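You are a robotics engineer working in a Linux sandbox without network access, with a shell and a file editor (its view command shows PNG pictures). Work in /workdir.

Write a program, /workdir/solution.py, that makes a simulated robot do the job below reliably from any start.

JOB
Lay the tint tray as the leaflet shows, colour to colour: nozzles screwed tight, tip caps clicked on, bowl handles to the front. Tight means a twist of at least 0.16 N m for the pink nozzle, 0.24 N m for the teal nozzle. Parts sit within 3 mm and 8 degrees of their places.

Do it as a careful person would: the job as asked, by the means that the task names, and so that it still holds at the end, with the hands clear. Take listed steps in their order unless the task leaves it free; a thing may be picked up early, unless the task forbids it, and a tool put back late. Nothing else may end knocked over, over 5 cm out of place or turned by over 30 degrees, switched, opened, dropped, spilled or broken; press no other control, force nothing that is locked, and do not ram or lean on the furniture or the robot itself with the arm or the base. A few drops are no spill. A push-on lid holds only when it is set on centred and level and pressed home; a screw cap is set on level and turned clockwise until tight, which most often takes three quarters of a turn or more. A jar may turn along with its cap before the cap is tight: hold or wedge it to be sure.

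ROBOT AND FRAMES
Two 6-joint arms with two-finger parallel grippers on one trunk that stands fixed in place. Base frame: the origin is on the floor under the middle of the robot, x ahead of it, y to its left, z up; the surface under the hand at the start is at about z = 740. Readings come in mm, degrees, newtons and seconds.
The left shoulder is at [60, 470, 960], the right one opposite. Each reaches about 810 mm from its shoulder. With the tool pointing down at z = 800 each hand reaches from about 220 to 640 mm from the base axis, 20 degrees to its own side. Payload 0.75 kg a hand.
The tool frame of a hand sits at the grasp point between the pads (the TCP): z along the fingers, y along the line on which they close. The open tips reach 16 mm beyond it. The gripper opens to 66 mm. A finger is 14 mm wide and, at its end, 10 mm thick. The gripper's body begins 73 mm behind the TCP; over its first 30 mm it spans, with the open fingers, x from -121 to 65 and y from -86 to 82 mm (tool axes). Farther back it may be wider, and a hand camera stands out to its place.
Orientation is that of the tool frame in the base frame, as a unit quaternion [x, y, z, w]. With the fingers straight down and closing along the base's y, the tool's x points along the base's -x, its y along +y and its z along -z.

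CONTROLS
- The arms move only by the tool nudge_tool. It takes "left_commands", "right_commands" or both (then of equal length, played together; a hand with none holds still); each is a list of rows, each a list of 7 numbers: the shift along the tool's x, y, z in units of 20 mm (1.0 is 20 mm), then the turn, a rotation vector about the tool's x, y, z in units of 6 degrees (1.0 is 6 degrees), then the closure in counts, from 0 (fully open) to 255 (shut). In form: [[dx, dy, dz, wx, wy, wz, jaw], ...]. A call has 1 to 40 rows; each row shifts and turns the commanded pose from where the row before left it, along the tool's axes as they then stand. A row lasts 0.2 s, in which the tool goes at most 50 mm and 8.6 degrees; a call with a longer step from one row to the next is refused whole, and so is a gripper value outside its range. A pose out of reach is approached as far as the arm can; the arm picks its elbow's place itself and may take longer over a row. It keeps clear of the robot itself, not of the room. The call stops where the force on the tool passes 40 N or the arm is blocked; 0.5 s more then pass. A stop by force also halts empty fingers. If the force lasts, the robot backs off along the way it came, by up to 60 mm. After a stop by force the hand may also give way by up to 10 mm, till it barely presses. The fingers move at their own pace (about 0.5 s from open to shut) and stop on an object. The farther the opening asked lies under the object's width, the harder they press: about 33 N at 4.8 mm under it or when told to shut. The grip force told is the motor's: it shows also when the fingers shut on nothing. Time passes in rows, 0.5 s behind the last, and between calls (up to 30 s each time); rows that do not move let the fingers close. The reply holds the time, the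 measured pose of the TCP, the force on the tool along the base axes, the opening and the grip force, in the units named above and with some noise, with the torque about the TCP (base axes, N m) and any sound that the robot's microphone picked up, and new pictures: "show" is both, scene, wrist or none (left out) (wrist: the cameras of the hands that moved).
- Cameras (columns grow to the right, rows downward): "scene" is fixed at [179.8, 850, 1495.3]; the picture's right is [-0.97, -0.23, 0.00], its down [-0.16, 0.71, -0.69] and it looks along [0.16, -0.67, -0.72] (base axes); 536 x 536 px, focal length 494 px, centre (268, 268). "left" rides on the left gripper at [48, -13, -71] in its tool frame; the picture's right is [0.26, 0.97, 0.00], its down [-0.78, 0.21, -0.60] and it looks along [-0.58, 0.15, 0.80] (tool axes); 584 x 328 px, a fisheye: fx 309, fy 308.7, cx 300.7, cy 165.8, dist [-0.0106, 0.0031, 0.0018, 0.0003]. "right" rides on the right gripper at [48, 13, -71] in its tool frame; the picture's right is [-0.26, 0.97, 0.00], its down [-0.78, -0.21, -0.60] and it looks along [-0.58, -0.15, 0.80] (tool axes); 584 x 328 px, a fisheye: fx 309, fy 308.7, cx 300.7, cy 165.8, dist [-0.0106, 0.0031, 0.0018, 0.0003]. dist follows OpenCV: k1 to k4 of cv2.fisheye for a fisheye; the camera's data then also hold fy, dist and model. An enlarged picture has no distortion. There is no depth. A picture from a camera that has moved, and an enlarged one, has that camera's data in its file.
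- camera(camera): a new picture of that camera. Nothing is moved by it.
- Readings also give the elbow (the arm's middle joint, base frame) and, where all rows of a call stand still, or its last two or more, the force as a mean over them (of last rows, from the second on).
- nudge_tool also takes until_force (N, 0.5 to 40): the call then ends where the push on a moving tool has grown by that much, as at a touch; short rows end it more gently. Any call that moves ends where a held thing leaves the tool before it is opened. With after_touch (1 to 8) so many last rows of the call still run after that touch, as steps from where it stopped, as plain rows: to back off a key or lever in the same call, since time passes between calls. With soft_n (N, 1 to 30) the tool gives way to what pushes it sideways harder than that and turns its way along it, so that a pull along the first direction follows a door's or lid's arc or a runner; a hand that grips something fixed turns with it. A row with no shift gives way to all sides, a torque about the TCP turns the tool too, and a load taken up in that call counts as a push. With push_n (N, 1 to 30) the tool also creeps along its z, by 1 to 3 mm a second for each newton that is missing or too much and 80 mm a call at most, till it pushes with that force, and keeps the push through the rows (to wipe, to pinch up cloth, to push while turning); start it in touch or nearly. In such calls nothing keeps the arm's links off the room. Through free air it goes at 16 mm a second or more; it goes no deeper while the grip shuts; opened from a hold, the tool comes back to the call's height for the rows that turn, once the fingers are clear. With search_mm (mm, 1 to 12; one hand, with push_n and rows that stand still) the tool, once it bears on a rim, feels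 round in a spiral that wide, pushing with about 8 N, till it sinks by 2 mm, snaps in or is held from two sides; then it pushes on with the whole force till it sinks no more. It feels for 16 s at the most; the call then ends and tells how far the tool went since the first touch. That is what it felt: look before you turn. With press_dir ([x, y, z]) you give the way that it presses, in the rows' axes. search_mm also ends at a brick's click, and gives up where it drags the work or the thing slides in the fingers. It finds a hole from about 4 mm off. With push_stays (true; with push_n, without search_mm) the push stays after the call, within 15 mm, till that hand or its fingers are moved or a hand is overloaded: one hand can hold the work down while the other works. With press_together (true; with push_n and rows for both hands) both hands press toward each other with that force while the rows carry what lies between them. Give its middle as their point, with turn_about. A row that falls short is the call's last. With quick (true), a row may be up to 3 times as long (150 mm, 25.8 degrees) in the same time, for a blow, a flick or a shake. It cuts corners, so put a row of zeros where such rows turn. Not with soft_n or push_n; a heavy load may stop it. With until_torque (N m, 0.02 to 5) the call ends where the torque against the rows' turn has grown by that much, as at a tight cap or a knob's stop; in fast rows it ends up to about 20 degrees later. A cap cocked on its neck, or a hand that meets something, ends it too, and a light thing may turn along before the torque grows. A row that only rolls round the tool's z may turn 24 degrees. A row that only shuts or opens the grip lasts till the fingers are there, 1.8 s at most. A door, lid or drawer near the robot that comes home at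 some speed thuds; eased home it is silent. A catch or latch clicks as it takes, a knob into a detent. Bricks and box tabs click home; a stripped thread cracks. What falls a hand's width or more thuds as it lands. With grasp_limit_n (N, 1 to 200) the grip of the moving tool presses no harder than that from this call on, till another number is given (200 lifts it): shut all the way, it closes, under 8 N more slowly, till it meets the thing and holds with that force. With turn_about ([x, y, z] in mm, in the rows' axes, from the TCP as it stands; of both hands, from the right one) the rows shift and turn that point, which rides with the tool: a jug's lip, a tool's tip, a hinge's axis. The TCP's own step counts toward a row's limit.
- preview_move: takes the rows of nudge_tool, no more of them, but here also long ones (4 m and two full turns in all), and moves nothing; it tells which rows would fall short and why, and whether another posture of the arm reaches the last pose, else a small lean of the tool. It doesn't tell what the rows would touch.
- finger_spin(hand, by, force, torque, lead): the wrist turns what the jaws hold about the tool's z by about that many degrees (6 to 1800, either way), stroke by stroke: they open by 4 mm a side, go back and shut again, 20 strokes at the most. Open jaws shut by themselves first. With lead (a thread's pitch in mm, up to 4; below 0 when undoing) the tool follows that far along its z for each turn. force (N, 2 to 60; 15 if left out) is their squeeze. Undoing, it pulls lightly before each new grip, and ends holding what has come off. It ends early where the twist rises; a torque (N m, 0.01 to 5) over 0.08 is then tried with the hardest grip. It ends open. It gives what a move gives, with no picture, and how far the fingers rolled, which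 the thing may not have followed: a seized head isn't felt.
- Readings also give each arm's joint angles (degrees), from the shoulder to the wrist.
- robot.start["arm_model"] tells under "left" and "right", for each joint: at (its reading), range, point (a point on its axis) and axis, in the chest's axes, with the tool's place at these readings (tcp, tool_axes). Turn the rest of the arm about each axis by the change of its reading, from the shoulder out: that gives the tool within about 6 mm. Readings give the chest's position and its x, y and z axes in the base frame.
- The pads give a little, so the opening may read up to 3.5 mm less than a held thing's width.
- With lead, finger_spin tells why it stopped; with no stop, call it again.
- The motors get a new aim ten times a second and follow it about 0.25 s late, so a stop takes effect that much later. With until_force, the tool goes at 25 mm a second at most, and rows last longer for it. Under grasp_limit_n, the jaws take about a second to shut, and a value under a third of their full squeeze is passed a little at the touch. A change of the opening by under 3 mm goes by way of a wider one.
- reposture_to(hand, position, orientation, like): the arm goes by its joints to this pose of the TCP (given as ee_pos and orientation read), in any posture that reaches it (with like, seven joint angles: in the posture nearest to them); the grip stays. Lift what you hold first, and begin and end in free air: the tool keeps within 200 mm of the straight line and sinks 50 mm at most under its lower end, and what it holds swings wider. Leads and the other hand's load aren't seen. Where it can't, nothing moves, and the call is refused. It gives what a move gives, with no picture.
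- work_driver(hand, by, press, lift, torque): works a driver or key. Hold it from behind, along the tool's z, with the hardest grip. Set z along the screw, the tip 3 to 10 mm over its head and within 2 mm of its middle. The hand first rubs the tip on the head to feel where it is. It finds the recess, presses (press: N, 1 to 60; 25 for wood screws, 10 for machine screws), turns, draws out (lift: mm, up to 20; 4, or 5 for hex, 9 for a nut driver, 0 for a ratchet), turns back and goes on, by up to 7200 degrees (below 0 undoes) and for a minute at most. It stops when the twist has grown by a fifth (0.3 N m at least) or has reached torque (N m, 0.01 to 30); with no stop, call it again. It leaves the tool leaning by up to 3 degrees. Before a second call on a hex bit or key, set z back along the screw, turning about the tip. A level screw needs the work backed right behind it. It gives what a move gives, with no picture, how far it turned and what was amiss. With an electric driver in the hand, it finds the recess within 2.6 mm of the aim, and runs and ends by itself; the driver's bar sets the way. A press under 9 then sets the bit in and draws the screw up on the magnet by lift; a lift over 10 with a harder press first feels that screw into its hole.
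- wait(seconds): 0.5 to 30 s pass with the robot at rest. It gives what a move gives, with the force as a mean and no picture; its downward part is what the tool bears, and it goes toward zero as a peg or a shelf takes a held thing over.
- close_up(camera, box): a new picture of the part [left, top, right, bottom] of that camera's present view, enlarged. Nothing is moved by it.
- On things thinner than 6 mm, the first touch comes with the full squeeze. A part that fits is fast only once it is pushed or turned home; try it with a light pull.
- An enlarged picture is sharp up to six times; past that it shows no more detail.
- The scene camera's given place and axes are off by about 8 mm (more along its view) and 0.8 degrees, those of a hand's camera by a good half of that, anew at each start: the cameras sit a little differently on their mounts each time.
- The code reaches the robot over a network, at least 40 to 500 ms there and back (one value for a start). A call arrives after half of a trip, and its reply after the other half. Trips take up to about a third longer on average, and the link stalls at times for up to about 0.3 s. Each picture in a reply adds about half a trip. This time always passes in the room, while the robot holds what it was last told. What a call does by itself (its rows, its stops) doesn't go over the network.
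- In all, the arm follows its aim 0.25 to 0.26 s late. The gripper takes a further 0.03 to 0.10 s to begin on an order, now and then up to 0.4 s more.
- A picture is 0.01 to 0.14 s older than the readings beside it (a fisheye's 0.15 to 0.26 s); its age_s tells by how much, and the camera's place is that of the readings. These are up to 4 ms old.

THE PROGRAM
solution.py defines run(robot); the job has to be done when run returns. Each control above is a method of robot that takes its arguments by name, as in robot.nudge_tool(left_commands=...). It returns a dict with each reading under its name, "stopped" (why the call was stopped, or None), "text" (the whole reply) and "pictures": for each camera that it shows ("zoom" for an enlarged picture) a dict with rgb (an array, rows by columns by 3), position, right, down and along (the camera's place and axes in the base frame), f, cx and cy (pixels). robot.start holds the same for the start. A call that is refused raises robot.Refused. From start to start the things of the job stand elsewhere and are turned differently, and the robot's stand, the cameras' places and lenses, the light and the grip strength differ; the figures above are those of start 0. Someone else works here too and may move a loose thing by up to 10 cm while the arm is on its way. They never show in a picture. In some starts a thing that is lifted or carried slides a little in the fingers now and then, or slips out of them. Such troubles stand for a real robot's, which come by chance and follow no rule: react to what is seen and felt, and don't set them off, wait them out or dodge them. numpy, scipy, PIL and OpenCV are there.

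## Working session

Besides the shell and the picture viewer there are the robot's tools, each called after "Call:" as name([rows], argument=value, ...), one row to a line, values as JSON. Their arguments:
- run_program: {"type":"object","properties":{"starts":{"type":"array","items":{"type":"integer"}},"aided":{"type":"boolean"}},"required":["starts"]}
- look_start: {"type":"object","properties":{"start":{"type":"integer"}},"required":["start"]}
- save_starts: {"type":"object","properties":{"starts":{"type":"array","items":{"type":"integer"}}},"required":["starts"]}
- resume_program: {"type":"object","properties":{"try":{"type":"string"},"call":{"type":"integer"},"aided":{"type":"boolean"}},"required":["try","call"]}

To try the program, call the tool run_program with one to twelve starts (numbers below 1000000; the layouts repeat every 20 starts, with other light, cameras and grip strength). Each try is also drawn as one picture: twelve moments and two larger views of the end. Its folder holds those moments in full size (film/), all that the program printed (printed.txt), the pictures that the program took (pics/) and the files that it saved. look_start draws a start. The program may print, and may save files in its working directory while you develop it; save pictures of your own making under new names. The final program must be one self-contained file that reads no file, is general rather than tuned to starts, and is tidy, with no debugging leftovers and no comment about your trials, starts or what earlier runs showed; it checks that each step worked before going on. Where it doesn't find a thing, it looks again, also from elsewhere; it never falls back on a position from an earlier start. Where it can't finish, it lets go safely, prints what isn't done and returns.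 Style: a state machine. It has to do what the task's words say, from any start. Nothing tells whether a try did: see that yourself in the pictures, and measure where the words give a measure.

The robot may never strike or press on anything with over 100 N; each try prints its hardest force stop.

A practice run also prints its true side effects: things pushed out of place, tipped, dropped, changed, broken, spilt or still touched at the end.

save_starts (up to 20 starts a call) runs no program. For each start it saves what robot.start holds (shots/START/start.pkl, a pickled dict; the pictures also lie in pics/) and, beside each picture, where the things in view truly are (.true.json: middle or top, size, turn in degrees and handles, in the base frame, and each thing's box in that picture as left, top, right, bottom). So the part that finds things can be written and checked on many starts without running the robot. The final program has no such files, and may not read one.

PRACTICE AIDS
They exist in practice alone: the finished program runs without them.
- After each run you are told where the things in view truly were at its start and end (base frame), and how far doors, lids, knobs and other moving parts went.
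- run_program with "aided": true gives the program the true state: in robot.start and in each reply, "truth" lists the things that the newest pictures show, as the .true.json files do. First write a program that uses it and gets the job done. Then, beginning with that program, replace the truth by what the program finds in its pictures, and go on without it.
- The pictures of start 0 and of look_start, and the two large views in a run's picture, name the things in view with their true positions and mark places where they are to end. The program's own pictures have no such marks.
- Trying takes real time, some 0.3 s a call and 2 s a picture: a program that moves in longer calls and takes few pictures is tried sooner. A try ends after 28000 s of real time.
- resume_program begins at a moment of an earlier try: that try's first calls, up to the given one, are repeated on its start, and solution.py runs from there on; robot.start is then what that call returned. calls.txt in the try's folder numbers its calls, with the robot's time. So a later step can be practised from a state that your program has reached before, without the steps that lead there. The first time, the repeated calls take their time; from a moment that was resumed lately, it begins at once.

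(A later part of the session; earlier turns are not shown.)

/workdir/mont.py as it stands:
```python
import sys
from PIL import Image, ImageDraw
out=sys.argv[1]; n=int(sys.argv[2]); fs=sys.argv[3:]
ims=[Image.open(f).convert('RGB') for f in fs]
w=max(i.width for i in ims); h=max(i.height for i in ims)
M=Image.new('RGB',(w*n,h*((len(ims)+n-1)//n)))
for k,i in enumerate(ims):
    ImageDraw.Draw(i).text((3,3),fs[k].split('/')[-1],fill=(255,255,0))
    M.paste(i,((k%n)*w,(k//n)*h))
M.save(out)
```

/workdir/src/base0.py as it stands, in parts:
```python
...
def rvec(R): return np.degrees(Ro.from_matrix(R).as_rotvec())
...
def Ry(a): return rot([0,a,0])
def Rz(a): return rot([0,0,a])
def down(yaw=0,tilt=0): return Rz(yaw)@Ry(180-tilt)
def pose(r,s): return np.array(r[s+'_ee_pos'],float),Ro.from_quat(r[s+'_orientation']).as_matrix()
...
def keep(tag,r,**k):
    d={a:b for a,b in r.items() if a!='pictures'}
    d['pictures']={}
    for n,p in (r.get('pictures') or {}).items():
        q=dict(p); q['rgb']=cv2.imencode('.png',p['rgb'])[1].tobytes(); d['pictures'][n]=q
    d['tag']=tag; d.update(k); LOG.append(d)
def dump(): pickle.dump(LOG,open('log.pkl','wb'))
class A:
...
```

Call:
run_program(starts=[0])

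```text
start 0: the program ran to its end; ended at 47 s after 38 calls; force stops 0; side effects: none; picture: runs/004_start0/film.png
truly, at the start (base frame, mm): tint tray middle [331.0, 198.0, 766.0], turned -86.0 degrees; pink colour bowl middle [473.0, 460.0, 766.0], turned -20.0 degrees; pink banded bottle middle [527.0, -76.0, 797.0], turned 173.0 degrees; pink tint tube middle [223.0, -71.0, 750.0], turned -3.0 degrees; pink colour brush middle [483.0, 210.0, 753.0], turned 180.0 degrees; teal colour bowl middle [285.0, 491.0, 766.0], turned 21.0 degrees; teal banded bottle middle [557.0, 1.0, 797.0], turned 98.0 degrees; teal tint tube middle [313.0, -88.0, 750.0], turned 3.0 degrees; teal colour brush middle [536.0, 179.0, 753.0], turned 180.0 degrees; pink nozzle middle [458.0, -11.0, 765.0], turned -88.0 degrees; pink tip cap middle [405.0, -39.0, 749.0], turned -85.0 degrees; teal nozzle middle [456.0, -110.0, 765.0], turned -66.0 degrees; teal tip cap middle [390.0, -134.0, 749.0], turned -130.0 degrees; brush rest middle [509.0, 194.0, 745.0], turned -91.0 degrees; tint tray leaflet middle [687.0, 320.0, 873.0], turned -89.0 degrees
truly, at the end (base frame, mm): tint tray middle [331.0, 198.0, 766.0], turned -86.0 degrees; pink colour bowl middle [473.0, 460.0, 766.0], turned -20.0 degrees; pink banded bottle middle [527.0, -76.0, 797.0], turned 173.0 degrees; pink tint tube middle [223.0, -71.0, 750.0], turned -3.0 degrees; pink colour brush middle [483.0, 210.0, 753.0], turned 180.0 degrees; teal colour bowl middle [285.0, 491.0, 766.0], turned 21.0 degrees; teal banded bottle middle [557.0, 1.0, 797.0], turned 98.0 degrees; teal tint tube middle [313.0, -88.0, 750.0], turned 3.0 degrees; teal colour brush middle [536.0, 179.0, 753.0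], turned 180.0 degrees; pink nozzle middle [458.0, -11.0, 765.0], turned -88.0 degrees; pink tip cap middle [405.0, -39.0, 749.0], turned -85.0 degrees; teal nozzle middle [456.0, -110.0, 765.0], turned -66.0 degrees; teal tip cap middle [390.0, -134.0, 749.0], turned -130.0 degrees; brush rest middle [509.0, 194.0, 745.0], turned -91.0 degrees; tint tray leaflet middle [687.0, 320.0, 873.0], turned -89.0 degrees
15  1.03 -0.11] F [2.0, -1.9, -8.1] T [-0.31, -0.28, 0.01] gap 65.9 
  38.9 l go    cmd [380. 200. 901.] err [-2.3  0.3  4.5] [-0.11 -0.34 -0.11] F [-13.4, 10.9, -2.9] T [-0.21, -0.37, 0.01] gap 65.9 
  41.5 l wait  cmd [380. 200. 901.] err [-1.4 -0.2  5.2] [-0.11 -0.34 -0.11] F [-11.9, 8.7, -1.1] T [-0.18, -0.32, 0.03] gap 65.9 
  43.2 l go    cmd [330. 200. 901.] err [ 1.2  0.7 -7.2] [1.03 0.92 0.  ] F [13.3, -13.1, -1.4] T [0.32, 0.33, -0.03] gap 65.9 
  45.8 l wait  cmd [330. 200. 901.] err [ 0.8  1.  -7.2] [ 1.03  0.92 -0.11] F [11.3, -10.7, -2.2] T [0.29, 0.31, -0.01] gap 65.9 
[0, 0, 584, 328] 0.56 times; it has an f, cx and cy of its own ['stopped', 'text', '0.56 times; it has an f, cx and cy of its own', 'pictures'] {'position': array([284.1, 186.8, 964.1]), 'right': array([-0.25,  0.97,  0.02]), 'down': array([0.79, 0.19, 0.59]), 'along': array([ 0.56,  0.17, -0.81]), 'f': 173.9, 'cx': 311.2, 'cy': 294.4, 'age_s': 0.227, 'rgb': (584, 584, 3)}
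[0, 0, 200, 200] 1.30 times; it has an f, cx and cy of its own ['stopped', 'text', '1.30 times; it has an f, cx and cy of its own', 'pictures'] {'position': array([284.1, 186.8, 964.1]), 'right': array([-0.25,  0.97,  0.02]), 'down': array([0.79, 0.19, 0.59]), 'along': array([ 0.56,  0.17, -0.81]), 'f': 402.5, 'cx': 720.6, 'cy': 456.5, 'age_s': 0.206, 'rgb': (584, 584, 3)}
[400, 100, 500, 150] 4.32 times; it has an f, cx and cy of its own ['stopped', 'text', '4.32 times; it has an f, cx and cy of its own', 'pictures'] {'position': array([284. , 186.9, 964.1]), 'right': array([-0.25,  0.97,  0.02]), 'down': array([0.79, 0.19, 0.59]), 'along': array([ 0.56,  0.17, -0.81]), 'f': 1335.2, 'cx': -445.8, 'cy': 497.3, 'age_s': 0.211, 'rgb': (584, 584, 3)}
[230, 60, 370, 200] 3.93 times; it has an f, cx and cy of its own ['stopped', 'text', '3.93 times; it has an f, cx and cy of its own', 'pictures'] {'position': array([284. , 186.9, 964.1]), 'right': array([-0.25,  0.97,  0.02]), 'down': array([0.79, 0.19, 0.59]), 'along': array([ 0.56,  0.17, -0.81]), 'f': 1213.7, 'cx': 294.8, 'cy': 443.9, 'age_s': 0.227, 'rgb': (584, 584, 3)}
taken ['stopped', 'text', 'taken', 'pictures']
{'stopped': None, 'text': 'left hand would fall short: row 1 (row 1: the arm is stretched; short by 145.0 mm and 0.0 degrees; no clear posture reaches the last pose from here)', 'left hand would fall short': 'row 1 (row 1: the arm is stretched; short by 145.0 mm and 0.0 degrees; no clear posture reaches the last pose from here)', 'pictures': {}}
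```

```bash
cd /workdir; head -36 runs/004_start0/printed.txt | cut -c1-140; ls runs/004_start0 runs/004_start0/pics; cd runs/004_start0/pics; python3 /workdir/mont.py /workdir/pics/a.png 3 *zoom.png $(ls *left.png | tail -1)
```

```text
   1.3 l go    cmd [330. 200. 900.] err [ 2.5 -0.1 -0.4] [ 0.46  0.34 -0.11] F [9.9, -8.0, 2.0] T [0.22, 0.17, -0.02] gap 65.9 
   2.4 l wait  cmd [330. 200. 900.] err [ 1.3  0.1 -2.2] [0.46 0.34 0.  ] F [9.6, -8.0, 0.9] T [0.27, 0.3, 0.01] gap 65.9 
   4.1 l wait  cmd [330. 200. 900.] err [ 1.   0.2 -2.4] [0.46 0.34 0.  ] F [7.3, -7.6, 0.7] T [0.21, 0.3, -0.02] gap 65.9 
   6.7 l wait  cmd [330. 200. 900.] err [ 0.5  0.4 -2.6] [ 0.57  0.34 -0.11] F [7.0, -6.6, 0.6] T [0.2, 0.23, -0.01] gap 65.9 
  11.3 l wait  cmd [330. 200. 900.] err [ 0.2  0.5 -2.6] [ 0.46  0.34 -0.11] F [5.0, -4.8, -0.5] T [0.14, 0.19, -0.03] gap 65.9 
  12.2 l go    cmd [330. 200. 900.] err [ 0.1  0.6 -2.6] [ 0.46  0.34 -0.11] F [5.0, -4.3, -1.5] T [0.12, 0.22, 0.0] gap 65.9 
  13.1 l go    cmd [330. 200. 900.] err [ 0.1  0.6 -2.5] [ 0.46  0.34 -0.11] F [4.9, -4.9, -0.8] T [0.13, 0.21, 0.01] gap 65.9 
  13.9 l go    cmd [330. 200. 900.] err [ 0.   0.6 -2.5] [ 0.46  0.34 -0.11] F [4.8, -4.6, -0.9] T [0.13, 0.17, -0.01] gap 65.9 
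  14.8 l go    cmd [331. 200. 900.] err [-1.   0.6 -2.5] [ 0.46  0.34 -0.11] F [2.1, -3.4, -1.3] T [0.1, 0.09, 0.0] gap 65.9 
  15.7 l go    cmd [332. 200. 900.] err [-1.9  0.6 -2.4] [ 0.46  0.34 -0.11] F [-0.8, -0.2, -2.6] T [0.01, 0.07, 0.04] gap 65.9 
  16.5 l go    cmd [333. 200. 900.] err [-2.2  1.2 -2.2] [0.46 0.34 0.  ] F [-2.8, 1.3, -3.1] T [-0.06, 0.0, 0.0] gap 65.9 
  17.4 l go    cmd [332. 200. 900.] err [-1.   1.2 -2. ] [0.46 0.34 0.  ] F [-2.5, 2.1, -3.1] T [-0.05, -0.03, 0.02] gap 65.9 
  18.2 l go    cmd [331. 200. 900.] err [ 0.1  1.1 -1.9] [0.46 0.34 0.  ] F [1.1, -1.0, -2.2] T [-0.05, -0.03, 0.01] gap 65.9 
  19.1 l go    cmd [330. 200. 900.] err [ 1.   1.  -1.8] [0.34 0.34 0.  ] F [4.3, -4.6, 0.1] T [0.17, 0.21, -0.03] gap 65.9 
  19.9 l go    cmd [330. 201. 900.] err [ 1.   0.  -1.8] [0.46 0.34 0.  ] F [6.0, -6.7, 1.7] T [0.23, 0.25, 0.02] gap 65.9 
  20.8 l go    cmd [330. 202. 900.] err [ 0.7 -0.7 -2.1] [0.46 0.34 0.  ] F [9.0, -9.2, 1.2] T [0.3, 0.34, 0.04] gap 65.9 
  21.6 l go    cmd [330. 201. 900.] err [ 0.6  0.4 -2.2] [0.46 0.34 0.  ] F [6.9, -6.4, -1.0] T [0.11, 0.15, 0.01] gap 65.9 
  22.5 l go    cmd [330. 200. 900.] err [ 0.5  1.4 -2.2] [0.46 0.34 0.  ] F [3.6, -3.7, -2.5] T [0.04, 0.04, -0.01] gap 65.9 
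  23.4 l go    cmd [330. 200. 899.] err [ 0.8  1.1 -1.2] [0.34 0.23 0.  ] F [5.3, -5.0, 1.1] T [0.29, 0.29, 0.0] gap 65.9 
  24.2 l go    cmd [330. 200. 898.] err [ 0.7  1.1 -0.3] [0.34 0.23 0.  ] F [4.6, -3.9, 0.5] T [0.25, 0.32, -0.02] gap 65.9 
  25.1 l go    cmd [330. 200. 899.] err [ 0.7  1.1 -1.3] [0.34 0.23 0.  ] F [0.1, -0.1, -2.6] T [-0.02, -0.02, 0.02] gap 65.9 
  25.9 l go    cmd [330. 200. 900.] err [ 0.8  1.1 -2.1] [0.34 0.23 0.  ] F [-0.8, 0.6, -3.8] T [-0.25, -0.21, -0.01] gap 65.9 
  26.8 l go    cmd [330. 200. 901.] err [ 0.8  1.  -3. ] [0.34 0.23 0.  ] F [0.9, -0.6, -3.3] T [-0.2, -0.2, -0.03] gap 65.9 
  29.4 l wait  cmd [330. 200. 901.] err [ 0.8  0.8 -2.7] [0.23 0.23 0.  ] F [0.3, -0.4, -2.8] T [-0.25, -0.19, -0.04] gap 65.9 
  30.7 l go    cmd [330. 200. 871.] err [ 3.6 -2.4  7.1] [-0.46 -0.69 -0.11] F [2.2, -3.6, 7.3] T [0.26, 0.31, 0.02] gap 65.9 
  33.3 l wait  cmd [330. 200. 871.] err [ 2.6 -1.4  5.5] [-0.46 -0.46 -0.11] F [2.7, -2.6, 5.3] T [0.27, 0.28, 0.04] gap 65.9 
  34.6 l go    cmd [330. 200. 901.] err [ -2.3   3.5 -11. ] [1.26 1.15 0.  ] F [-0.4, 0.8, -9.7] T [-0.3, -0.3, 0.02] gap 65.9 
  37.2 l wait  cmd [330. 200. 901.] err [-1.8  3.  -9.2] [ 1.15  1.03 -0.11] F [2.0, -1.9, -8.1] T [-0.31, -0.28, 0.01] gap 65.9 
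  38.9 l go    cmd [380. 200. 901.] err [-2.3  0.3  4.5] [-0.11 -0.34 -0.11] F [-13.4, 10.9, -2.9] T [-0.21, -0.37, 0.01] gap 65.9 
  41.5 l wait  cmd [380. 200. 901.] err [-1.4 -0.2  5.2] [-0.11 -0.34 -0.11] F [-11.9, 8.7, -1.1] T [-0.18, -0.32, 0.03] gap 65.9 
  43.2 l go    cmd [330. 200. 901.] err [ 1.2  0.7 -7.2] [1.03 0.92 0.  ] F [13.3, -13.1, -1.4] T [0.32, 0.33, -0.03] gap 65.9 
  45.8 l wait  cmd [330. 200. 901.] err [ 0.8  1.  -7.2] [ 1.03  0.92 -0.11] F [11.3, -10.7, -2.2] T [0.29, 0.31, -0.01] gap 65.9 
[0, 0, 584, 328] 0.56 times; it has an f, cx and cy of its own ['stopped', 'text', '0.56 times; it has an f, cx and cy of its own', 'picture
[0, 0, 200, 200] 1.30 times; it has an f, cx and cy of its own ['stopped', 'text', '1.30 times; it has an f, cx and cy of its own', 'picture
[400, 100, 500, 150] 4.32 times; it has an f, cx and cy of its own ['stopped', 'text', '4.32 times; it has an f, cx and cy of its own', 'pic
[230, 60, 370, 200] 3.93 times; it has an f, cx and cy of its own ['stopped', 'text', '3.93 times; it has an f, cx and cy of its own', 'pict
runs/004_start0:
calls.txt
film
film.png
log.pkl
pics
printed.txt
solution.py

runs/004_start0/pics:
000_left.json
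000_left.png
000_right.json
000_right.png
000_scene.json
000_scene.png
040_zoom.json
040_zoom.png
041_zoom.json
041_zoom.png
042_zoom.json
042_zoom.png
043_zoom.json
043_zoom.png
045_left.json
045_left.png
```

View /workdir/pics/a.png

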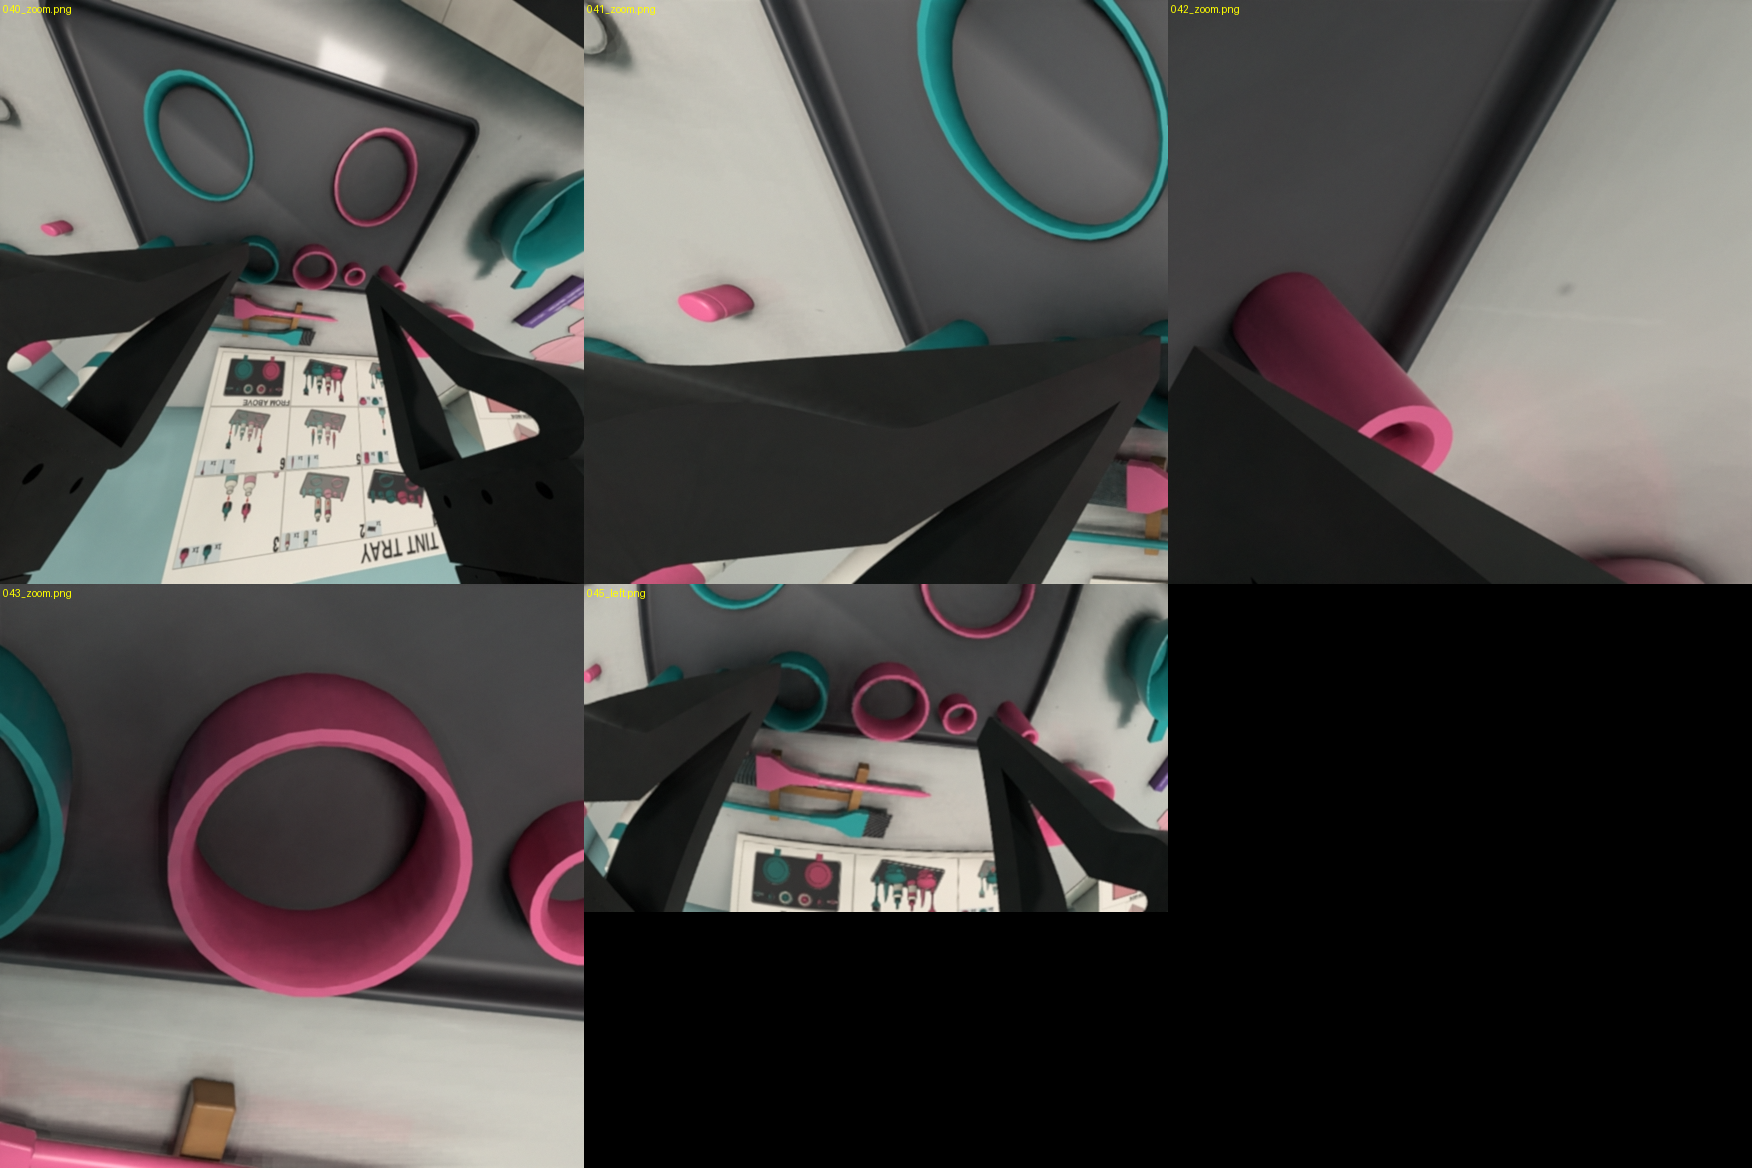

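```bash
cd /workdir; cat >> src/base0.py <<'E'
SH={'left':np.array([60,470,960.]),'right':np.array([60,-470,960.])}
LA=np.hypot(59.55,300);BETA=np.degrees(np.arctan2(59.55,300));LB=300.;LC=199.7
def fk(side,q):
    R1=Rz(q[0]);R2=R1@Ry(q[1]);R3=R2@Ry(q[2]);R=R3@Rz(-q[3])@Ry(q[4])@Rz(-q[5])
    return SH[side]+R2@[59.55,0,300]+R3[:,2]*LB+R[:,2]*LC,R
def ik(side,p,R):
    w=p-LC*R[:,2]-SH[side];d=np.linalg.norm(w)
    c=(d*d-LA*LA-LB*LB)/(2*LA*LB)
    if abs(c)>1: return None
    e=np.arccos(c);a=np.arctan2(np.hypot(w[0],w[1]),w[2])-np.arctan2(LB*np.sin(e),LA+LB*c)
    q0=np.degrees(np.arctan2(w[1],w[0]));q1=np.degrees(a)-BETA;q2=np.degrees(e)+BETA
    M=(Rz(q0)@Ry(q1+q2)).T@R
    return np.array([q0,q1,q2,-np.degrees(np.arctan2(M[1,2],M[0,2])),np.degrees(np.arccos(np.clip(M[2,2],-1,1))),-np.degrees(np.arctan2(M[2,1],-M[2,0]))])
def joints(r,side):
    j=r[side+'_joint angles'];return np.array([-j[0] if side=='left' else j[0],j[1],j[3],j[4],j[5],j[6]])
def goq(s,q,rate=1.0,hold=0,**k):
    q0=ik(s.side,s.p,s.R);n=1
    while True:
        P=[fk(s.side,q0+(q-q0)*i/n) for i in range(n+1)]
        if all(np.linalg.norm(a[0]-b[0])<45*rate and np.linalg.norm(rvec(a[1].T@b[1]))<8*rate for a,b in zip(P,P[1:])):break
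        n+=1
    rows=[]
    for p,R in P[1:]+[P[-1]]*hold: rows+=s.rows(p,R,50,8.5)
    for i in range(0,len(rows),40):
        r=s.robot.nudge_tool(**{s.side+'_commands':rows[i:i+40]},**k)
    keep('goq',r,side=s.side,cp=s.p.copy(),cR=s.R.copy(),cq=q.copy())
    return r
A.goq=goq
def project(c,X):
    x=(np.atleast_2d(X)-c['position'])@np.c_[c['right'],c['down'],c['along']]
    if c.get('model')=='fisheye':
        r=np.hypot(x[:,0],x[:,1])+1e-9;t=np.arctan2(r,x[:,2]);k=c['dist']
        t=t*(1+k[0]*t**2+k[1]*t**4+k[2]*t**6+k[3]*t**8)
        return np.c_[c['cx']+c['f']*t*x[:,0]/r,c['cy']+c['fy']*t*x[:,1]/r]
    return np.c_[c['cx']+c['f']*x[:,0]/x[:,2],c['cy']+c['f']*x[:,1]/x[:,2]]
def handcam(robot,side,p,R):
    c=dict(robot.start['pictures'][side]);p0,R0=pose(robot.start,side);M=R@R0.T
    c['position']=p+M@(c['position']-p0)
    for k in('right','down','along'):c[k]=M@c[k]
    return c
def boxof(c,X,m=8):
    u=project(c,X);h,w=c['rgb'].shape[:2]
    return [int(np.clip(u[:,0].min()-m,0,w-20)),int(np.clip(u[:,1].min()-m,0,h-20)),int(np.clip(u[:,0].max()+m,20,w)),int(np.clip(u[:,1].max()+m,20,h))]
def truth(r): return {t['name']:t for t in r['truth']} if isinstance(r['truth'],list) else r['truth']
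E
cat > exp/e2.py <<'E'
def run(robot):
    keep('start',robot.start)
    T=truth(robot.start);tr=T['tint tray'];c=np.array(tr['centre']);yaw=tr['yaw']+90
    rng=np.random.default_rng(int(c[0]))
    arms={s:A(robot,s) for s in('left','right')}
    park={'left':([300,420,1020],down(0,0)),'right':([280,-330,1020],down(0,0))}
    for s in arms: arms[s].goq(ik(s,np.array(park[s][0],float),park[s][1]))
    X=np.array([[x,y,z] for x in(-85,90) for y in(-145,145) for z in(-26,10)])@Rz(yaw).T+c
    for s,a in arms.items():
        n=0
        for it in range(20000):
            p=c+[rng.uniform(-120,120),rng.uniform(-220,220),rng.uniform(170,260)]
            R=down(rng.uniform(-170,170),rng.uniform(-20,55))
            q=ik(s,p,R)
            if q is None or q[2]<28 or q[4]<18 or q[4]>115 or abs(q[3])>100 or abs(q[5])>160 or p[0]>500: continue
            cam=handcam(robot,s,p,R);u=project(cam,X.mean(0))[0]
            if not(200<u[0]<400 and 20<u[1]<130):continue
            q0=ik(s,a.p,a.R)
            if min(fk(s,q0+(q-q0)*t)[0][2] for t in np.linspace(0,1,20))<925: continue
            r=a.goq(q,hold=3);n+=1
            print(s,q,joints(r,s)-q,r['stopped'])
            z=robot.close_up(camera=s,box=boxof(handcam(robot,s,*pose(r,s)),X));keep('zoom',z,side=s)
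            if n%3==0:
                for k in range(6):
                    q=q+rng.choice([-1,1],6)*rng.uniform(0.2,1.8,6)
                    r=a.goq(q)
                z=robot.close_up(camera=s,box=boxof(handcam(robot,s,*pose(r,s)),X));keep('zoom',z,side=s)
            if n>=(18 if s=='left' else 12):break
        a.goq(ik(s,np.array(park[s][0],float),park[s][1]))
    keep('scene',robot.close_up(camera='scene',box=boxof(robot.start['pictures']['scene'],X)))
    dump()
E
cat src/base0.py exp/e2.py > solution.py
```

```text
(no output)
```

Call:
run_program(starts=[2,3,14], aided=true)

```text
start 2: the program ran to its end; ended at 93 s after 57 calls; force stops 1, the hardest at 59 N; side effects: none; picture: runs/005_start2/film.png
truly, at the start (base frame, mm): tint tray middle [353.0, 56.0, 766.0], turned -88.0 degrees; pink colour bowl middle [538.0, 395.0, 766.0], turned -15.0 degrees; pink banded bottle middle [594.0, -240.0, 797.0], turned 135.0 degrees; pink tint tube middle [287.0, -200.0, 750.0], turned 15.0 degrees; pink colour brush middle [543.0, 132.0, 753.0], turned 170.0 degrees; teal colour bowl middle [350.0, 356.0, 766.0], turned 30.0 degrees; teal banded bottle middle [543.0, -64.0, 797.0], turned 90.0 degrees; teal tint tube middle [373.0, -198.0, 750.0], turned 3.0 degrees; teal colour brush middle [590.0, 93.0, 753.0], turned 170.0 degrees; pink nozzle middle [569.0, -128.0, 765.0], turned -122.0 degrees; pink tip cap middle [464.0, -188.0, 749.0], turned 100.0 degrees; teal nozzle middle [503.0, -142.0, 765.0], turned 171.0 degrees; teal tip cap middle [528.0, -192.0, 749.0], turned -59.0 degrees; brush rest middle [567.0, 112.0, 745.0], turned -100.0 degrees
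truly, at the end (base frame, mm): tint tray middle [353.0, 56.0, 766.0], turned -88.0 degrees; pink colour bowl middle [538.0, 395.0, 766.0], turned -15.0 degrees; pink banded bottle middle [594.0, -240.0, 797.0], turned 135.0 degrees; pink tint tube middle [287.0, -200.0, 750.0], turned 15.0 degrees; pink colour brush middle [543.0, 132.0, 753.0], turned 170.0 degrees; teal colour bowl middle [350.0, 356.0, 766.0], turned 30.0 degrees; teal banded bottle middle [543.0, -64.0, 797.0], turned 90.0 degrees; teal tint tube middle [373.0, -198.0, 750.0], turned 3.0 degrees; teal colour brush middle [590.0, 93.0, 753.0], turned 170.0 degrees; pink nozzle middle [569.0, -128.0, 765.0], turned -122.0 degrees; pink tip cap middle [464.0, -188.0, 749.0], turned 100.0 degrees; teal nozzle middle [503.0, -142.0, 765.0], turned 171.0 degrees; teal tip cap middle [528.0, -192.0, 749.0], turned -59.0 degrees; purple mask carton middle [430.0, 540.0, 749.0], turned -2.0 degrees; pink mailer right inner wall middle [385.0, 634.0, 741.0], turned to -0.0 degrees (shut 90.0, open 0.0); pink mailer right wall top middle [385.0, 667.0, 741.0], turned to -0.0 degrees (shut 90.0, open 0.0)
truly, parts that move: pink mailer right inner wall turns from 90 (shut) to 0 (open) degrees: -0 at the start, -0 to -0 on the way, -0 at the end; pink mailer right wall top turns from 90 (shut) to 0 (open) degrees: -0 at the start, -0 to -0 on the way, -0 at the end
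left [ -12.71   35.23   72.88   40.61  100.04 -124.91] [0.31 0.27 0.32 0.09 0.26 0.21] None
left [-39.31  24.59  63.65  -1.16  92.28 -66.29] [ 0.81  2.51 -0.15  1.06  0.82 -0.71] None
left [ -68.07   16.22   80.2   -11.7    68.71 -141.03] [ 0.57  1.68 -0.5   0.9   0.49 -0.57] None
left [-65.99 -16.88 126.03 -18.07  51.91  44.73] [ 0.49  0.58 -0.23  1.17  0.39 -1.63] None
left [-54.91 -16.22 114.93  -4.44  72.35  26.35] [ 0.91 -0.08  0.27  1.14  0.35 -1.35] None
left [-60.95  17.62  74.41  -0.64  91.5  -10.21] [ 0.65 -0.82  0.89  0.44 -0.   -0.29] None
left [-45.08  27.85  60.8    3.25  91.62 -94.68] [ 0.18 -0.25  0.5   0.75  0.28 -0.32] None
left [-52.92  52.39  30.36 -12.47 103.03 -66.02] [ 0.42 -0.49  1.24  0.87 -0.23 -0.38] None
left [-76.23  53.37  31.6  -29.21 106.93 109.21] [ 0.23 -0.17  0.5   0.71 -0.03 -0.41] None
right [ 33.57   8.83 103.99 -38.96  52.49  77.47] [   5.53    4.57   -9.99   75.76    3.91 -150.67] None
right [ 66.17  26.91  75.85   6.22  68.83 -36.24] [  3.23   5.69 -13.05 -11.82   6.67  69.54] None
right [64.58 30.05 65.94  3.84 86.78 54.  ] [   3.72    7.95  -17.34   -8.04    8.92 -110.  ] None

start 3: the program ran to its end; ended at 143 s after 96 calls; force stops 1, the hardest at 61 N; side effects: none; picture: runs/005_start3/film.png
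truly, at the start (base frame, mm): tint tray middle [378.0, 47.0, 766.0], turned -88.0 degrees; pink colour bowl middle [576.0, 238.0, 766.0], turned 3.0 degrees; pink banded bottle middle [581.0, -242.0, 797.0], turned -70.0 degrees; pink tint tube middle [283.0, -224.0, 750.0], turned -10.0 degrees; pink colour brush middle [546.0, 63.0, 753.0], turned -177.0 degrees; teal colour bowl middle [383.0, 354.0, 766.0], turned -99.0 degrees; teal banded bottle middle [582.0, -103.0, 797.0], turned -85.0 degrees; teal tint tube middle [363.0, -214.0, 750.0], turned -4.0 degrees; teal colour brush middle [601.0, 35.0, 753.0], turned -177.0 degrees; pink nozzle middle [553.0, -168.0, 765.0], turned -67.0 degrees; pink tip cap middle [433.0, -150.0, 749.0], turned 141.0 degrees; teal nozzle middle [487.0, -195.0, 765.0], turned -63.0 degrees; teal tip cap middle [422.0, -272.0, 749.0], turned -75.0 degrees; brush rest middle [574.0, 49.0, 745.0], turned -88.0 degrees
truly, at the end (base frame, mm): tint tray middle [378.0, 47.0, 766.0], turned -88.0 degrees; pink colour bowl middle [576.0, 238.0, 766.0], turned 3.0 degrees; pink banded bottle middle [581.0, -242.0, 797.0], turned -70.0 degrees; pink tint tube middle [283.0, -224.0, 750.0], turned -10.0 degrees; pink colour brush middle [546.0, 63.0, 753.0], turned -177.0 degrees; teal colour bowl middle [383.0, 354.0, 766.0], turned -99.0 degrees; teal banded bottle middle [582.0, -103.0, 797.0], turned -85.0 degrees; teal tint tube middle [363.0, -214.0, 750.0], turned -4.0 degrees; teal colour brush middle [601.0, 35.0, 753.0], turned -177.0 degrees; pink nozzle middle [553.0, -168.0, 765.0], turned -67.0 degrees; pink tip cap middle [433.0, -150.0, 749.0], turned 141.0 degrees; teal nozzle middle [487.0, -195.0, 765.0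], turned -63.0 degrees; teal tip cap middle [422.0, -272.0, 749.0], turned -75.0 degrees; purple mask carton middle [430.0, 540.0, 749.0], turned -2.0 degrees; pink mailer right inner wall middle [385.0, 634.0, 741.0], turned to -0.0 degrees (shut 90.0, open 0.0); pink mailer right wall top middle [385.0, 667.0, 741.0], turned to -0.0 degrees (shut 90.0, open 0.0)
truly, parts that move: pink mailer right inner wall turns from 90 (shut) to 0 (open) degrees: -0 at the start, -0 to -0 on the way, -0 at the end; pink mailer right wall top turns from 90 (shut) to 0 (open) degrees: -0 at the start, -0 to -0 on the way, -0 at the end
left [-60.24  38.93  39.87 -18.84 102.16 -88.95] [ 0.44  0.97 -2.07  0.64  1.14 -0.55] None
left [-27.93  31.1   59.56  18.95  87.08 -83.55] [ 0.03  3.1  -2.16  0.45  1.62 -0.05] None
left [-29.75   2.3  106.93  25.58  70.29 -93.2 ] [ 0.35  1.8  -0.83  0.12  0.81 -0.  ] None
left [-28.21  15.79  85.72  21.77  69.72 -70.56] [ 0.21  0.21 -0.02  0.63  0.68 -0.64] None
left [-40.95  33.61  56.25   2.88  88.84 -65.87] [ 0.25  0.69 -0.85  0.52  0.76 -0.13] None
left [-47.08  29.84  61.23   1.3   88.37 -66.48] [ 0.38  2.56 -1.03  0.6   0.63 -0.12] None
left [ -55.72   34.55   53.38   -1.87   87.31 -158.56] [ 0.42  0.55 -0.88  0.57  0.79 -0.24] None
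left [-50.23  25.47  79.27  18.65  66.62 112.79] [ 0.03  2.33 -0.97  0.35  0.88 -0.19] None
left [ -39.71   21.44   69.35   12.56   94.56 -112.78] [ 0.31  2.36 -0.65  0.34  0.84 -0.02] None
left [-58.22  39.96  52.02 -18.27  92.47 -76.49] [ 0.32  0.44 -0.72  0.57  0.43 -0.61] None
left [-69.58  24.07  80.77 -20.17  71.18  81.44] [ 0.48  1.73 -0.37  0.77  0.12 -1.14] None
left [ -47.08   38.8    53.39   -2.09   87.02 -110.71] [ 0.08  0.7  -0.99  0.49  0.88  0.11] None
left [-57.8   24.07  69.51   0.8   85.97 119.51] [ 0.5   2.03 -0.71  0.4   0.43 -0.71] None
left [-51.91  27.34  63.3    2.48  91.38  50.81] [ 0.21  0.36 -0.6   0.32  0.72 -0.31] None
left [-61.98   8.37 101.97  -9.35  53.67  29.62] [ 0.48  1.53 -0.37  0.65  0.23 -0.72] None
right [63.29  2.39 97.94  0.9  58.69 -2.47] [ 3.11  4.01 -5.04  1.    1.11  0.47] None
right [ 65.33  49.31  33.49  -0.19  97.19 -94.05] [  3.87   8.29 -19.59   1.59   7.91 172.85] None
right [ 65.03  40.41  48.97  11.8   88.04 102.2 ] [   3.67    4.89   -7.77  -21.4    -1.14 -220.  ] None
right [ 45.68  43.36  46.92 -11.41  86.38  73.9 ] [  15.32   13.14  -32.82   13.61   15.42 -179.3 ] None
right [47.48 31.42 53.83 -8.63 85.81 44.06] [  13.42    4.28   -8.73   11.43    3.09 -122.26] None
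right [ 31.31  41.76  50.44 -30.4   88.04  91.  ] [  26.29    7.94  -32.34   38.     16.76 -179.3 ] None

start 14: the program ran to its end; ended at 173 s after 135 calls; force stops 0; side effects: none; picture: runs/005_start14/film.png
truly, at the start (base frame, mm): tint tray middle [420.0, 47.0, 766.0], turned -86.0 degrees; pink colour bowl middle [605.0, 363.0, 766.0], turned 2.0 degrees; pink banded bottle middle [613.0, -236.0, 797.0], turned 27.0 degrees; pink tint tube middle [331.0, -213.0, 750.0], turned 6.0 degrees; pink colour brush middle [577.0, 85.0, 753.0], turned -173.0 degrees; teal colour bowl middle [389.0, 328.0, 766.0], turned 27.0 degrees; teal banded bottle middle [611.0, -146.0, 797.0], turned -145.0 degrees; teal tint tube middle [410.0, -242.0, 750.0], turned -1.0 degrees; teal colour brush middle [634.0, 61.0, 753.0], turned -173.0 degrees; pink nozzle middle [570.0, -78.0, 765.0], turned -77.0 degrees; pink tip cap middle [450.0, -154.0, 749.0], turned -121.0 degrees; teal nozzle middle [543.0, -227.0, 765.0], turned -43.0 degrees; teal tip cap middle [534.0, -157.0, 749.0], turned -49.0 degrees; brush rest middle [606.0, 73.0, 745.0], turned -84.0 degrees; conditioner bottle middle [520.0, -659.0, 997.0], turned -79.0 degrees
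truly, at the end (base frame, mm): tint tray middle [420.0, 47.0, 766.0], turned -86.0 degrees; pink colour bowl middle [605.0, 363.0, 766.0], turned 2.0 degrees; pink banded bottle middle [613.0, -236.0, 797.0], turned 27.0 degrees; pink tint tube middle [331.0, -213.0, 750.0], turned 6.0 degrees; pink colour brush middle [577.0, 85.0, 753.0], turned -173.0 degrees; teal colour bowl middle [389.0, 328.0, 766.0], turned 27.0 degrees; teal banded bottle middle [611.0, -146.0, 797.0], turned -145.0 degrees; teal tint tube middle [410.0, -242.0, 750.0], turned -1.0 degrees; teal colour brush middle [634.0, 61.0, 753.0], turned -173.0 degrees; pink nozzle middle [570.0, -78.0, 765.0], turned -77.0 degrees; pink tip cap middle [450.0, -154.0, 749.0], turned -121.0 degrees; teal nozzle middle [543.0, -227.0, 765.0], turned -43.0 degrees; teal tip cap middle [534.0, -157.0, 749.0], turned -49.0 degrees; purple mask carton middle [480.0, 540.0, 749.0], turned -2.0 degrees; pink mailer right inner wall middle [435.0, 634.0, 741.0], turned to -0.0 degrees (shut 90.0, open 0.0); pink mailer right wall top middle [435.0, 667.0, 741.0], turned to -0.0 degrees (shut 90.0, open 0.0)
truly, parts that move: pink mailer right inner wall turns from 90 (shut) to 0 (open) degrees: -0 at the start, -0 to -0 on the way, -0 at the end; pink mailer right wall top turns from 90 (shut) to 0 (open) degrees: -0 at the start, -0 to -0 on the way, -0 at the end
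   61.06  28.38  82.06 -92.67] [-0.06 -0.6   0.74  0.32 -0.16  0.07] None
left [-42.5   35.2   53.53   9.44  86.09 118.63] [ 0.3   1.5   0.37  0.66 -0.09 -0.43] None
left [-39.02  20.78  68.66  -1.02  91.64 -43.42] [ 0.02  1.52 -0.46  0.72 -0.24  0.32] None
left [-60.76  19.67  76.16  -5.62  76.41  36.03] [-0.04  1.23 -0.06  0.12 -0.01 -0.03] None
left [-56.92  22.84  79.27  -0.03  77.86  51.9 ] [ 0.02 -0.54 -0.77  0.23 -0.06 -0.2 ] None
left [-41.8   24.3   64.67  -0.76  94.47 -12.43] [ 0.    1.    0.43  0.36 -0.27 -0.07] None
left [-34.73  -4.52 103.9    7.79  63.6  -24.85] [-0.37  1.22 -0.9   0.21  0.8   0.45] None
left [-57.14  45.57  41.07 -10.86  91.55 -99.69] [ 0.04  0.03 -1.37 -0.04  0.85  0.39] None
left [-31.82 -10.23 119.35  17.75  48.04 -38.8 ] [ 0.22  0.63  0.05  0.65  0.26 -1.  ] None
left [ -40.21   27.09   63.03   -4.52   78.8  -157.66] [ 0.31 -0.79  0.27  0.32  0.2   0.16] None
left [ -22.23   39.51   40.74   24.86  107.17 -103.83] [ 0.03 -1.21  1.76  0.24 -0.77 -0.27] None
left [ -24.04   27.92   67.51   26.31   89.62 -101.36] [ 0.44  1.68 -0.51  0.59  0.68 -0.44] None
left [-55.65  20.76  86.51  -2.67  58.07   9.98] [ 0.05  0.94  0.39 -0.03  0.03  0.22] None
left [-54.86  31.44  63.2   10.36  75.37 133.38] [-0.04 -0.94  0.7  -0.06 -0.27 -0.38] None
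right [52.63 15.17 82.93 -5.88 62.76 17.31] [  0.17  -0.57   0.57  11.28   0.24 -34.31] None
right [52.63 36.22 49.86  0.9  83.56 -4.97] [ 0.17 -0.02 -0.16 -1.8   0.14  9.77] None
right [ 61.06  48.63  30.88   9.11 102.91  75.82] [   0.14    0.67   -1.38  -18.51    0.79 -151.52] None
right [ 27.1   23.87  77.36 -33.11  66.36  74.26] [  -0.1     2.03   -0.76   66.11    0.64 -148.66] None
right [59.19 40.22 41.35  1.64 98.57 84.92] [  -0.09    0.28   -0.45   -3.44    0.13 -169.62] None
right [ 22.52  16.53  96.36 -48.85  65.23  98.14] [  -0.12    1.17    0.04   97.45    0.17 -196.34] None
right [ 64.91  31.31  61.99  10.3   80.57 -59.77] [ -0.01  -0.31   0.61 -20.8   -0.47 119.37] None
right [ 52.93  30.22  55.05   6.78  78.37 157.24] [   0.17    1.28   -0.15  -13.88    0.43 -314.44] None
right [ 43.47  26.73  74.38 -17.91  75.3   80.49] [   0.03    2.07   -0.78   35.41    0.3  -161.19] None
right [ 33.46  22.41  74.22 -27.56  78.6   82.44] [   0.24    2.59   -0.82   54.76    0.4  -164.74] None
right [ 69.03  29.81  63.32  15.12  72.3  -47.22] [  0.07  -0.21   0.48 -30.62   0.1   94.42] None
right [ 60.64  41.06  36.94   9.62 104.86  74.12] [   0.36    0.14   -0.44  -19.52    0.14 -148.02] None
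```

```bash
cd /workdir; python3 - <<'E'
import pickle,numpy as np
for s in (2,3):
    L=pickle.load(open(f'runs/005_start{s}/log.pkl','rb'))
    for i,r in enumerate(L):
        if r.get('stopped'): print(s,i,r['stopped'],r['cp'],r['text'])
E
```

```text
2 2 stopped in row 4 (right hand): the force on the tool passed its limit at 59 N (the readings are from after the stop); the commanded pose is now the measured one [ 280. -330. 1020.] time_s: 4.5
left_ee_pos: [300.0, 421.0, 1018.7]
left_orientation: [0.001, 1.0, -0.006, -0.009]
left_contact_force: [-0.6, 0.0, 0.3]
left_ft_torque: [0.12, -0.01, 0.0]
left_finger_gap: 66.0
left_finger_force: 0.0
left_joint angles: [10.8, -20.4, 0.0, 118.8, 0.9, 82.5, 10.6]
left_elbow: [11.4, 477.6, 1263.7]
right_ee_pos: [286.7, -283.2, 1034.0]
right_orientation: [-0.063, 0.998, 0.014, -0.001]
right_contact_force: [-8.0, -1.1, -9.2]
right_ft_torque: [-0.27, -0.03, 0.22]
right_finger_gap: 65.8
right_finger_force: 0.0
right_joint angles: [38.6, -12.6, 0.0, 108.7, 1.4, 83.1, 31.2]
right_elbow: [54.7, -476.5, 1264.7]
right joints allow a turn about the tool's z of: [140.0, -200.0]
chest position: [0.1, -0.0, 960.1]
chest axes: [[1.0, -0.0002, -0.0001], [0.0002, 1.0, -0.0002], [0.0001, 0.0002, 1.0]]
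stops so far: 1, the hardest at 59 N
stopped in row 4 (right hand): the force on the tool passed its limit at 59 N (the readings are from after the stop); the commanded pose is now the measured one
3 2 stopped in row 3 (right hand): the force on the tool passed its limit at 61 N (the readings are from after the stop); the commanded pose is now the measured one [ 280. -330. 1020.] time_s: 4.0
left_ee_pos: [300.6, 418.3, 1018.7]
left_orientation: [0.0, 1.0, -0.007, -0.006]
left_contact_force: [-2.4, -0.2, 0.2]
left_ft_torque: [0.09, 0.04, 0.01]
left_finger_gap: 65.8
left_finger_force: 0.1
left_joint angles: [11.3, -20.4, 0.0, 118.7, 0.9, 82.3, 11.2]
left_elbow: [11.0, 480.4, 1263.1]
right_ee_pos: [287.1, -286.6, 1015.8]
right_orientation: [-0.069, 0.998, 0.01, -0.012]
right_contact_force: [-11.7, -1.6, -5.9]
right_ft_torque: [-0.13, -0.46, -0.11]
right_finger_gap: 66.2
right_finger_force: 0.1
right_joint angles: [37.7, -11.6, 0.0, 111.2, 1.8, 80.9, 29.5]
right_elbow: [57.6, -473.0, 1263.8]
right joints allow a turn about the tool's z of: [140.0, -200.0]
chest position: [-0.1, -0.0, 960.1]
chest axes: [[1.0, -0.0002, 0.0001], [0.0002, 1.0, -0.0001], [-0.0001, 0.0001, 1.0]]
stops so far: 1, the hardest at 61 N
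stopped in row 3 (right hand): the force on the tool passed its limit at 61 N (the readings are from after the stop); the commanded pose is now the measured one
```

View /workdir/runs/005_start3/film.png

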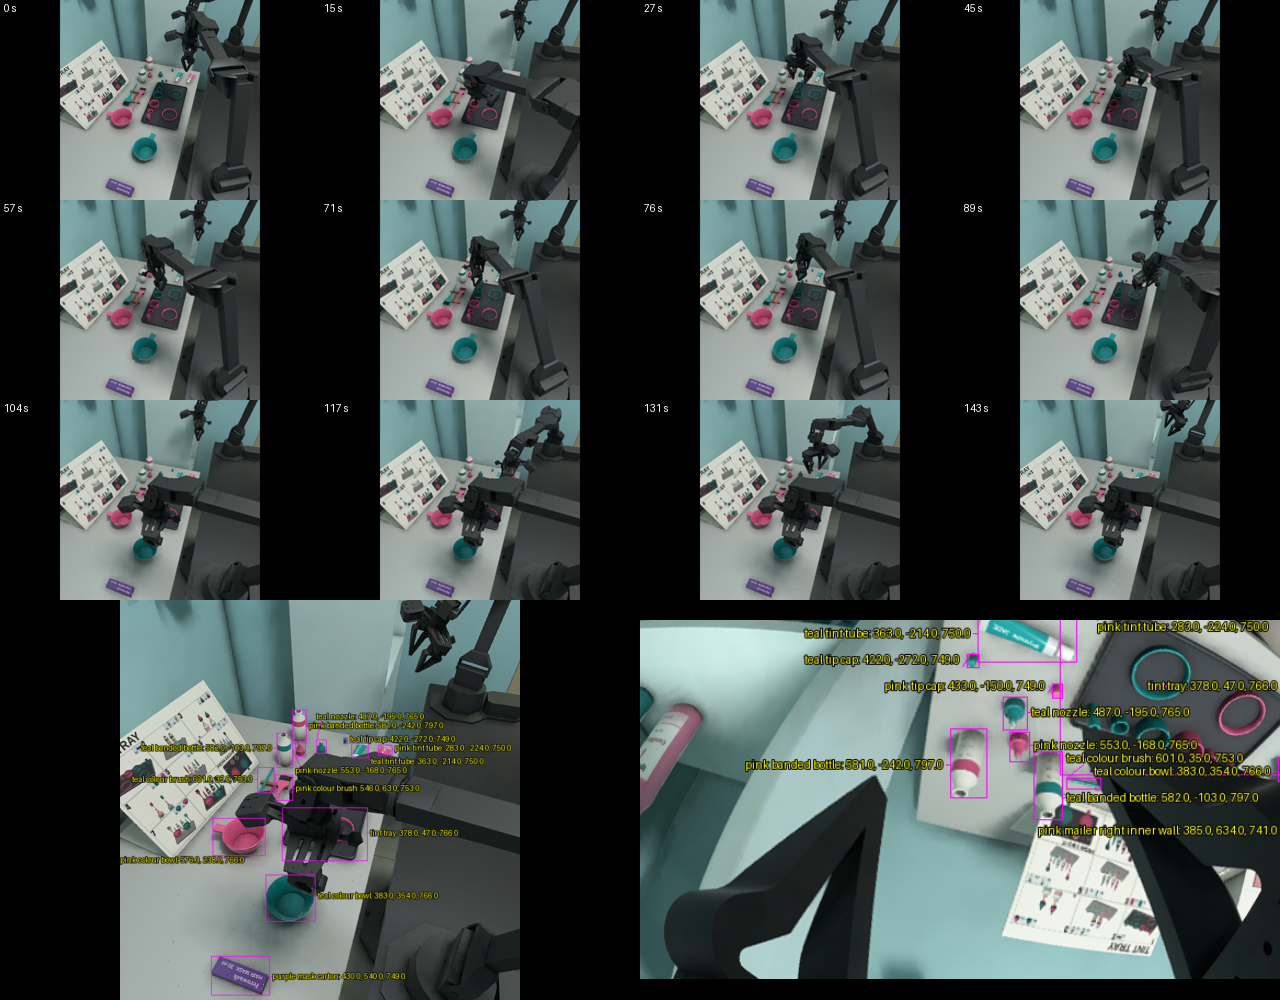

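```bash
cd /workdir; sed -i "s/return np.array(\[-j\[0\] if side=='left' else j\[0\],j\[1\],j\[3\],j\[4\],j\[5\],j\[6\]\])/g=1 if side=='left' else -1;return np.array([-g*j[0],j[1],j[3],g*j[4],j[5],g*j[6]])/" src/base0.py
cat > dev.py <<'E'
import sys,json,pickle,numpy as np,cv2
sys.path.insert(0,'/workdir/src')
from base0 import *
from PIL import Image
def loadlog(d):
    L=pickle.load(open(f'{d}/log.pkl','rb'))
    for r in L:
        for p in r['pictures'].values(): p['rgb']=cv2.imdecode(np.frombuffer(p['rgb'],np.uint8),1)
    return L
def loadpic(f):
    c=json.load(open(f+'.json'))
    for k in('position','right','down','along','dist'):
        if k in c:c[k]=np.array(c[k])
    c['rgb']=np.array(Image.open(f+'.png').convert('RGB'));return c
def ray(c,u,v):
    x=(u-c['cx'])/c['f'];y=(v-c['cy'])/c.get('fy',c['f'])
    if c.get('model')=='fisheye':
        td=np.hypot(x,y);t=td;k=c['dist']
        for _ in range(8): t=td/(1+k[0]*t**2+k[1]*t**4+k[2]*t**6+k[3]*t**8)
        x,y=x*np.tan(t)/td,y*np.tan(t)/td
    return c['right']*x+c['down']*y+c['along']
def back(c,u,v,z):
    d=ray(c,u,v);return c['position']+d*(z-c['position'][2])/d[2]
def montage(ims,n,out,scale=1):
    if scale!=1: ims=[cv2.resize(i,None,fx=scale,fy=scale,interpolation=cv2.INTER_AREA) for i in ims]
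    w=max(i.shape[1] for i in ims);h=max(i.shape[0] for i in ims)
    M=np.zeros((h*((len(ims)+n-1)//n),w*n,3),np.uint8)
    for k,i in enumerate(ims): M[k//n*h:k//n*h+i.shape[0],k%n*w:k%n*w+i.shape[1]]=i
    Image.fromarray(M).save(out)
E
python3 - <<'E'
from dev import *
c=loadpic('runs/003_start7/pics/012_zoom')
def tf(u,v,z):
    return Rz(-3)@(back(c,u-584,v,z)-[472,57,740])
for n,u,v,z in [('pbrush',738,94,792),('ptube',794,135,764),('pwell',851,155,772),('twell',932,188,772),('ttube',1000,218,764),('tbrush',1057,221,792),('pring',730,228,756),('tring',917,312,756)]:
    print(n,tf(u,v,z))
for u0,u1,v,z in [(727,750,94,792),(777,811,135,764),(816,886,155,772),(675,786,228,756)]:
    print(np.linalg.norm(tf(u0,v,z)-tf(u1,v,z)))
L=loadlog('runs/005_start14')
Z=[r['pictures']['zoom']['rgb'] for r in L if r['tag']=='zoom']
montage(Z[::3][:12],4,'pics/a.png',0.7)
E
```

```text
pbrush [ 58.5  152.32  52.  ]
ptube [ 66.16 105.51  24.  ]
pwell [61.98 48.91 32.  ]
twell [ 61.96 -23.34  32.  ]
ttube [ 67.18 -78.8   24.  ]
tbrush [  59.54 -126.7    52.  ]
pring [-38.57  92.86  16.  ]
tring [-38.27 -68.47  16.  ]
18.272994435227538
27.15334385444575
54.31833082957905
82.99842378322496
```

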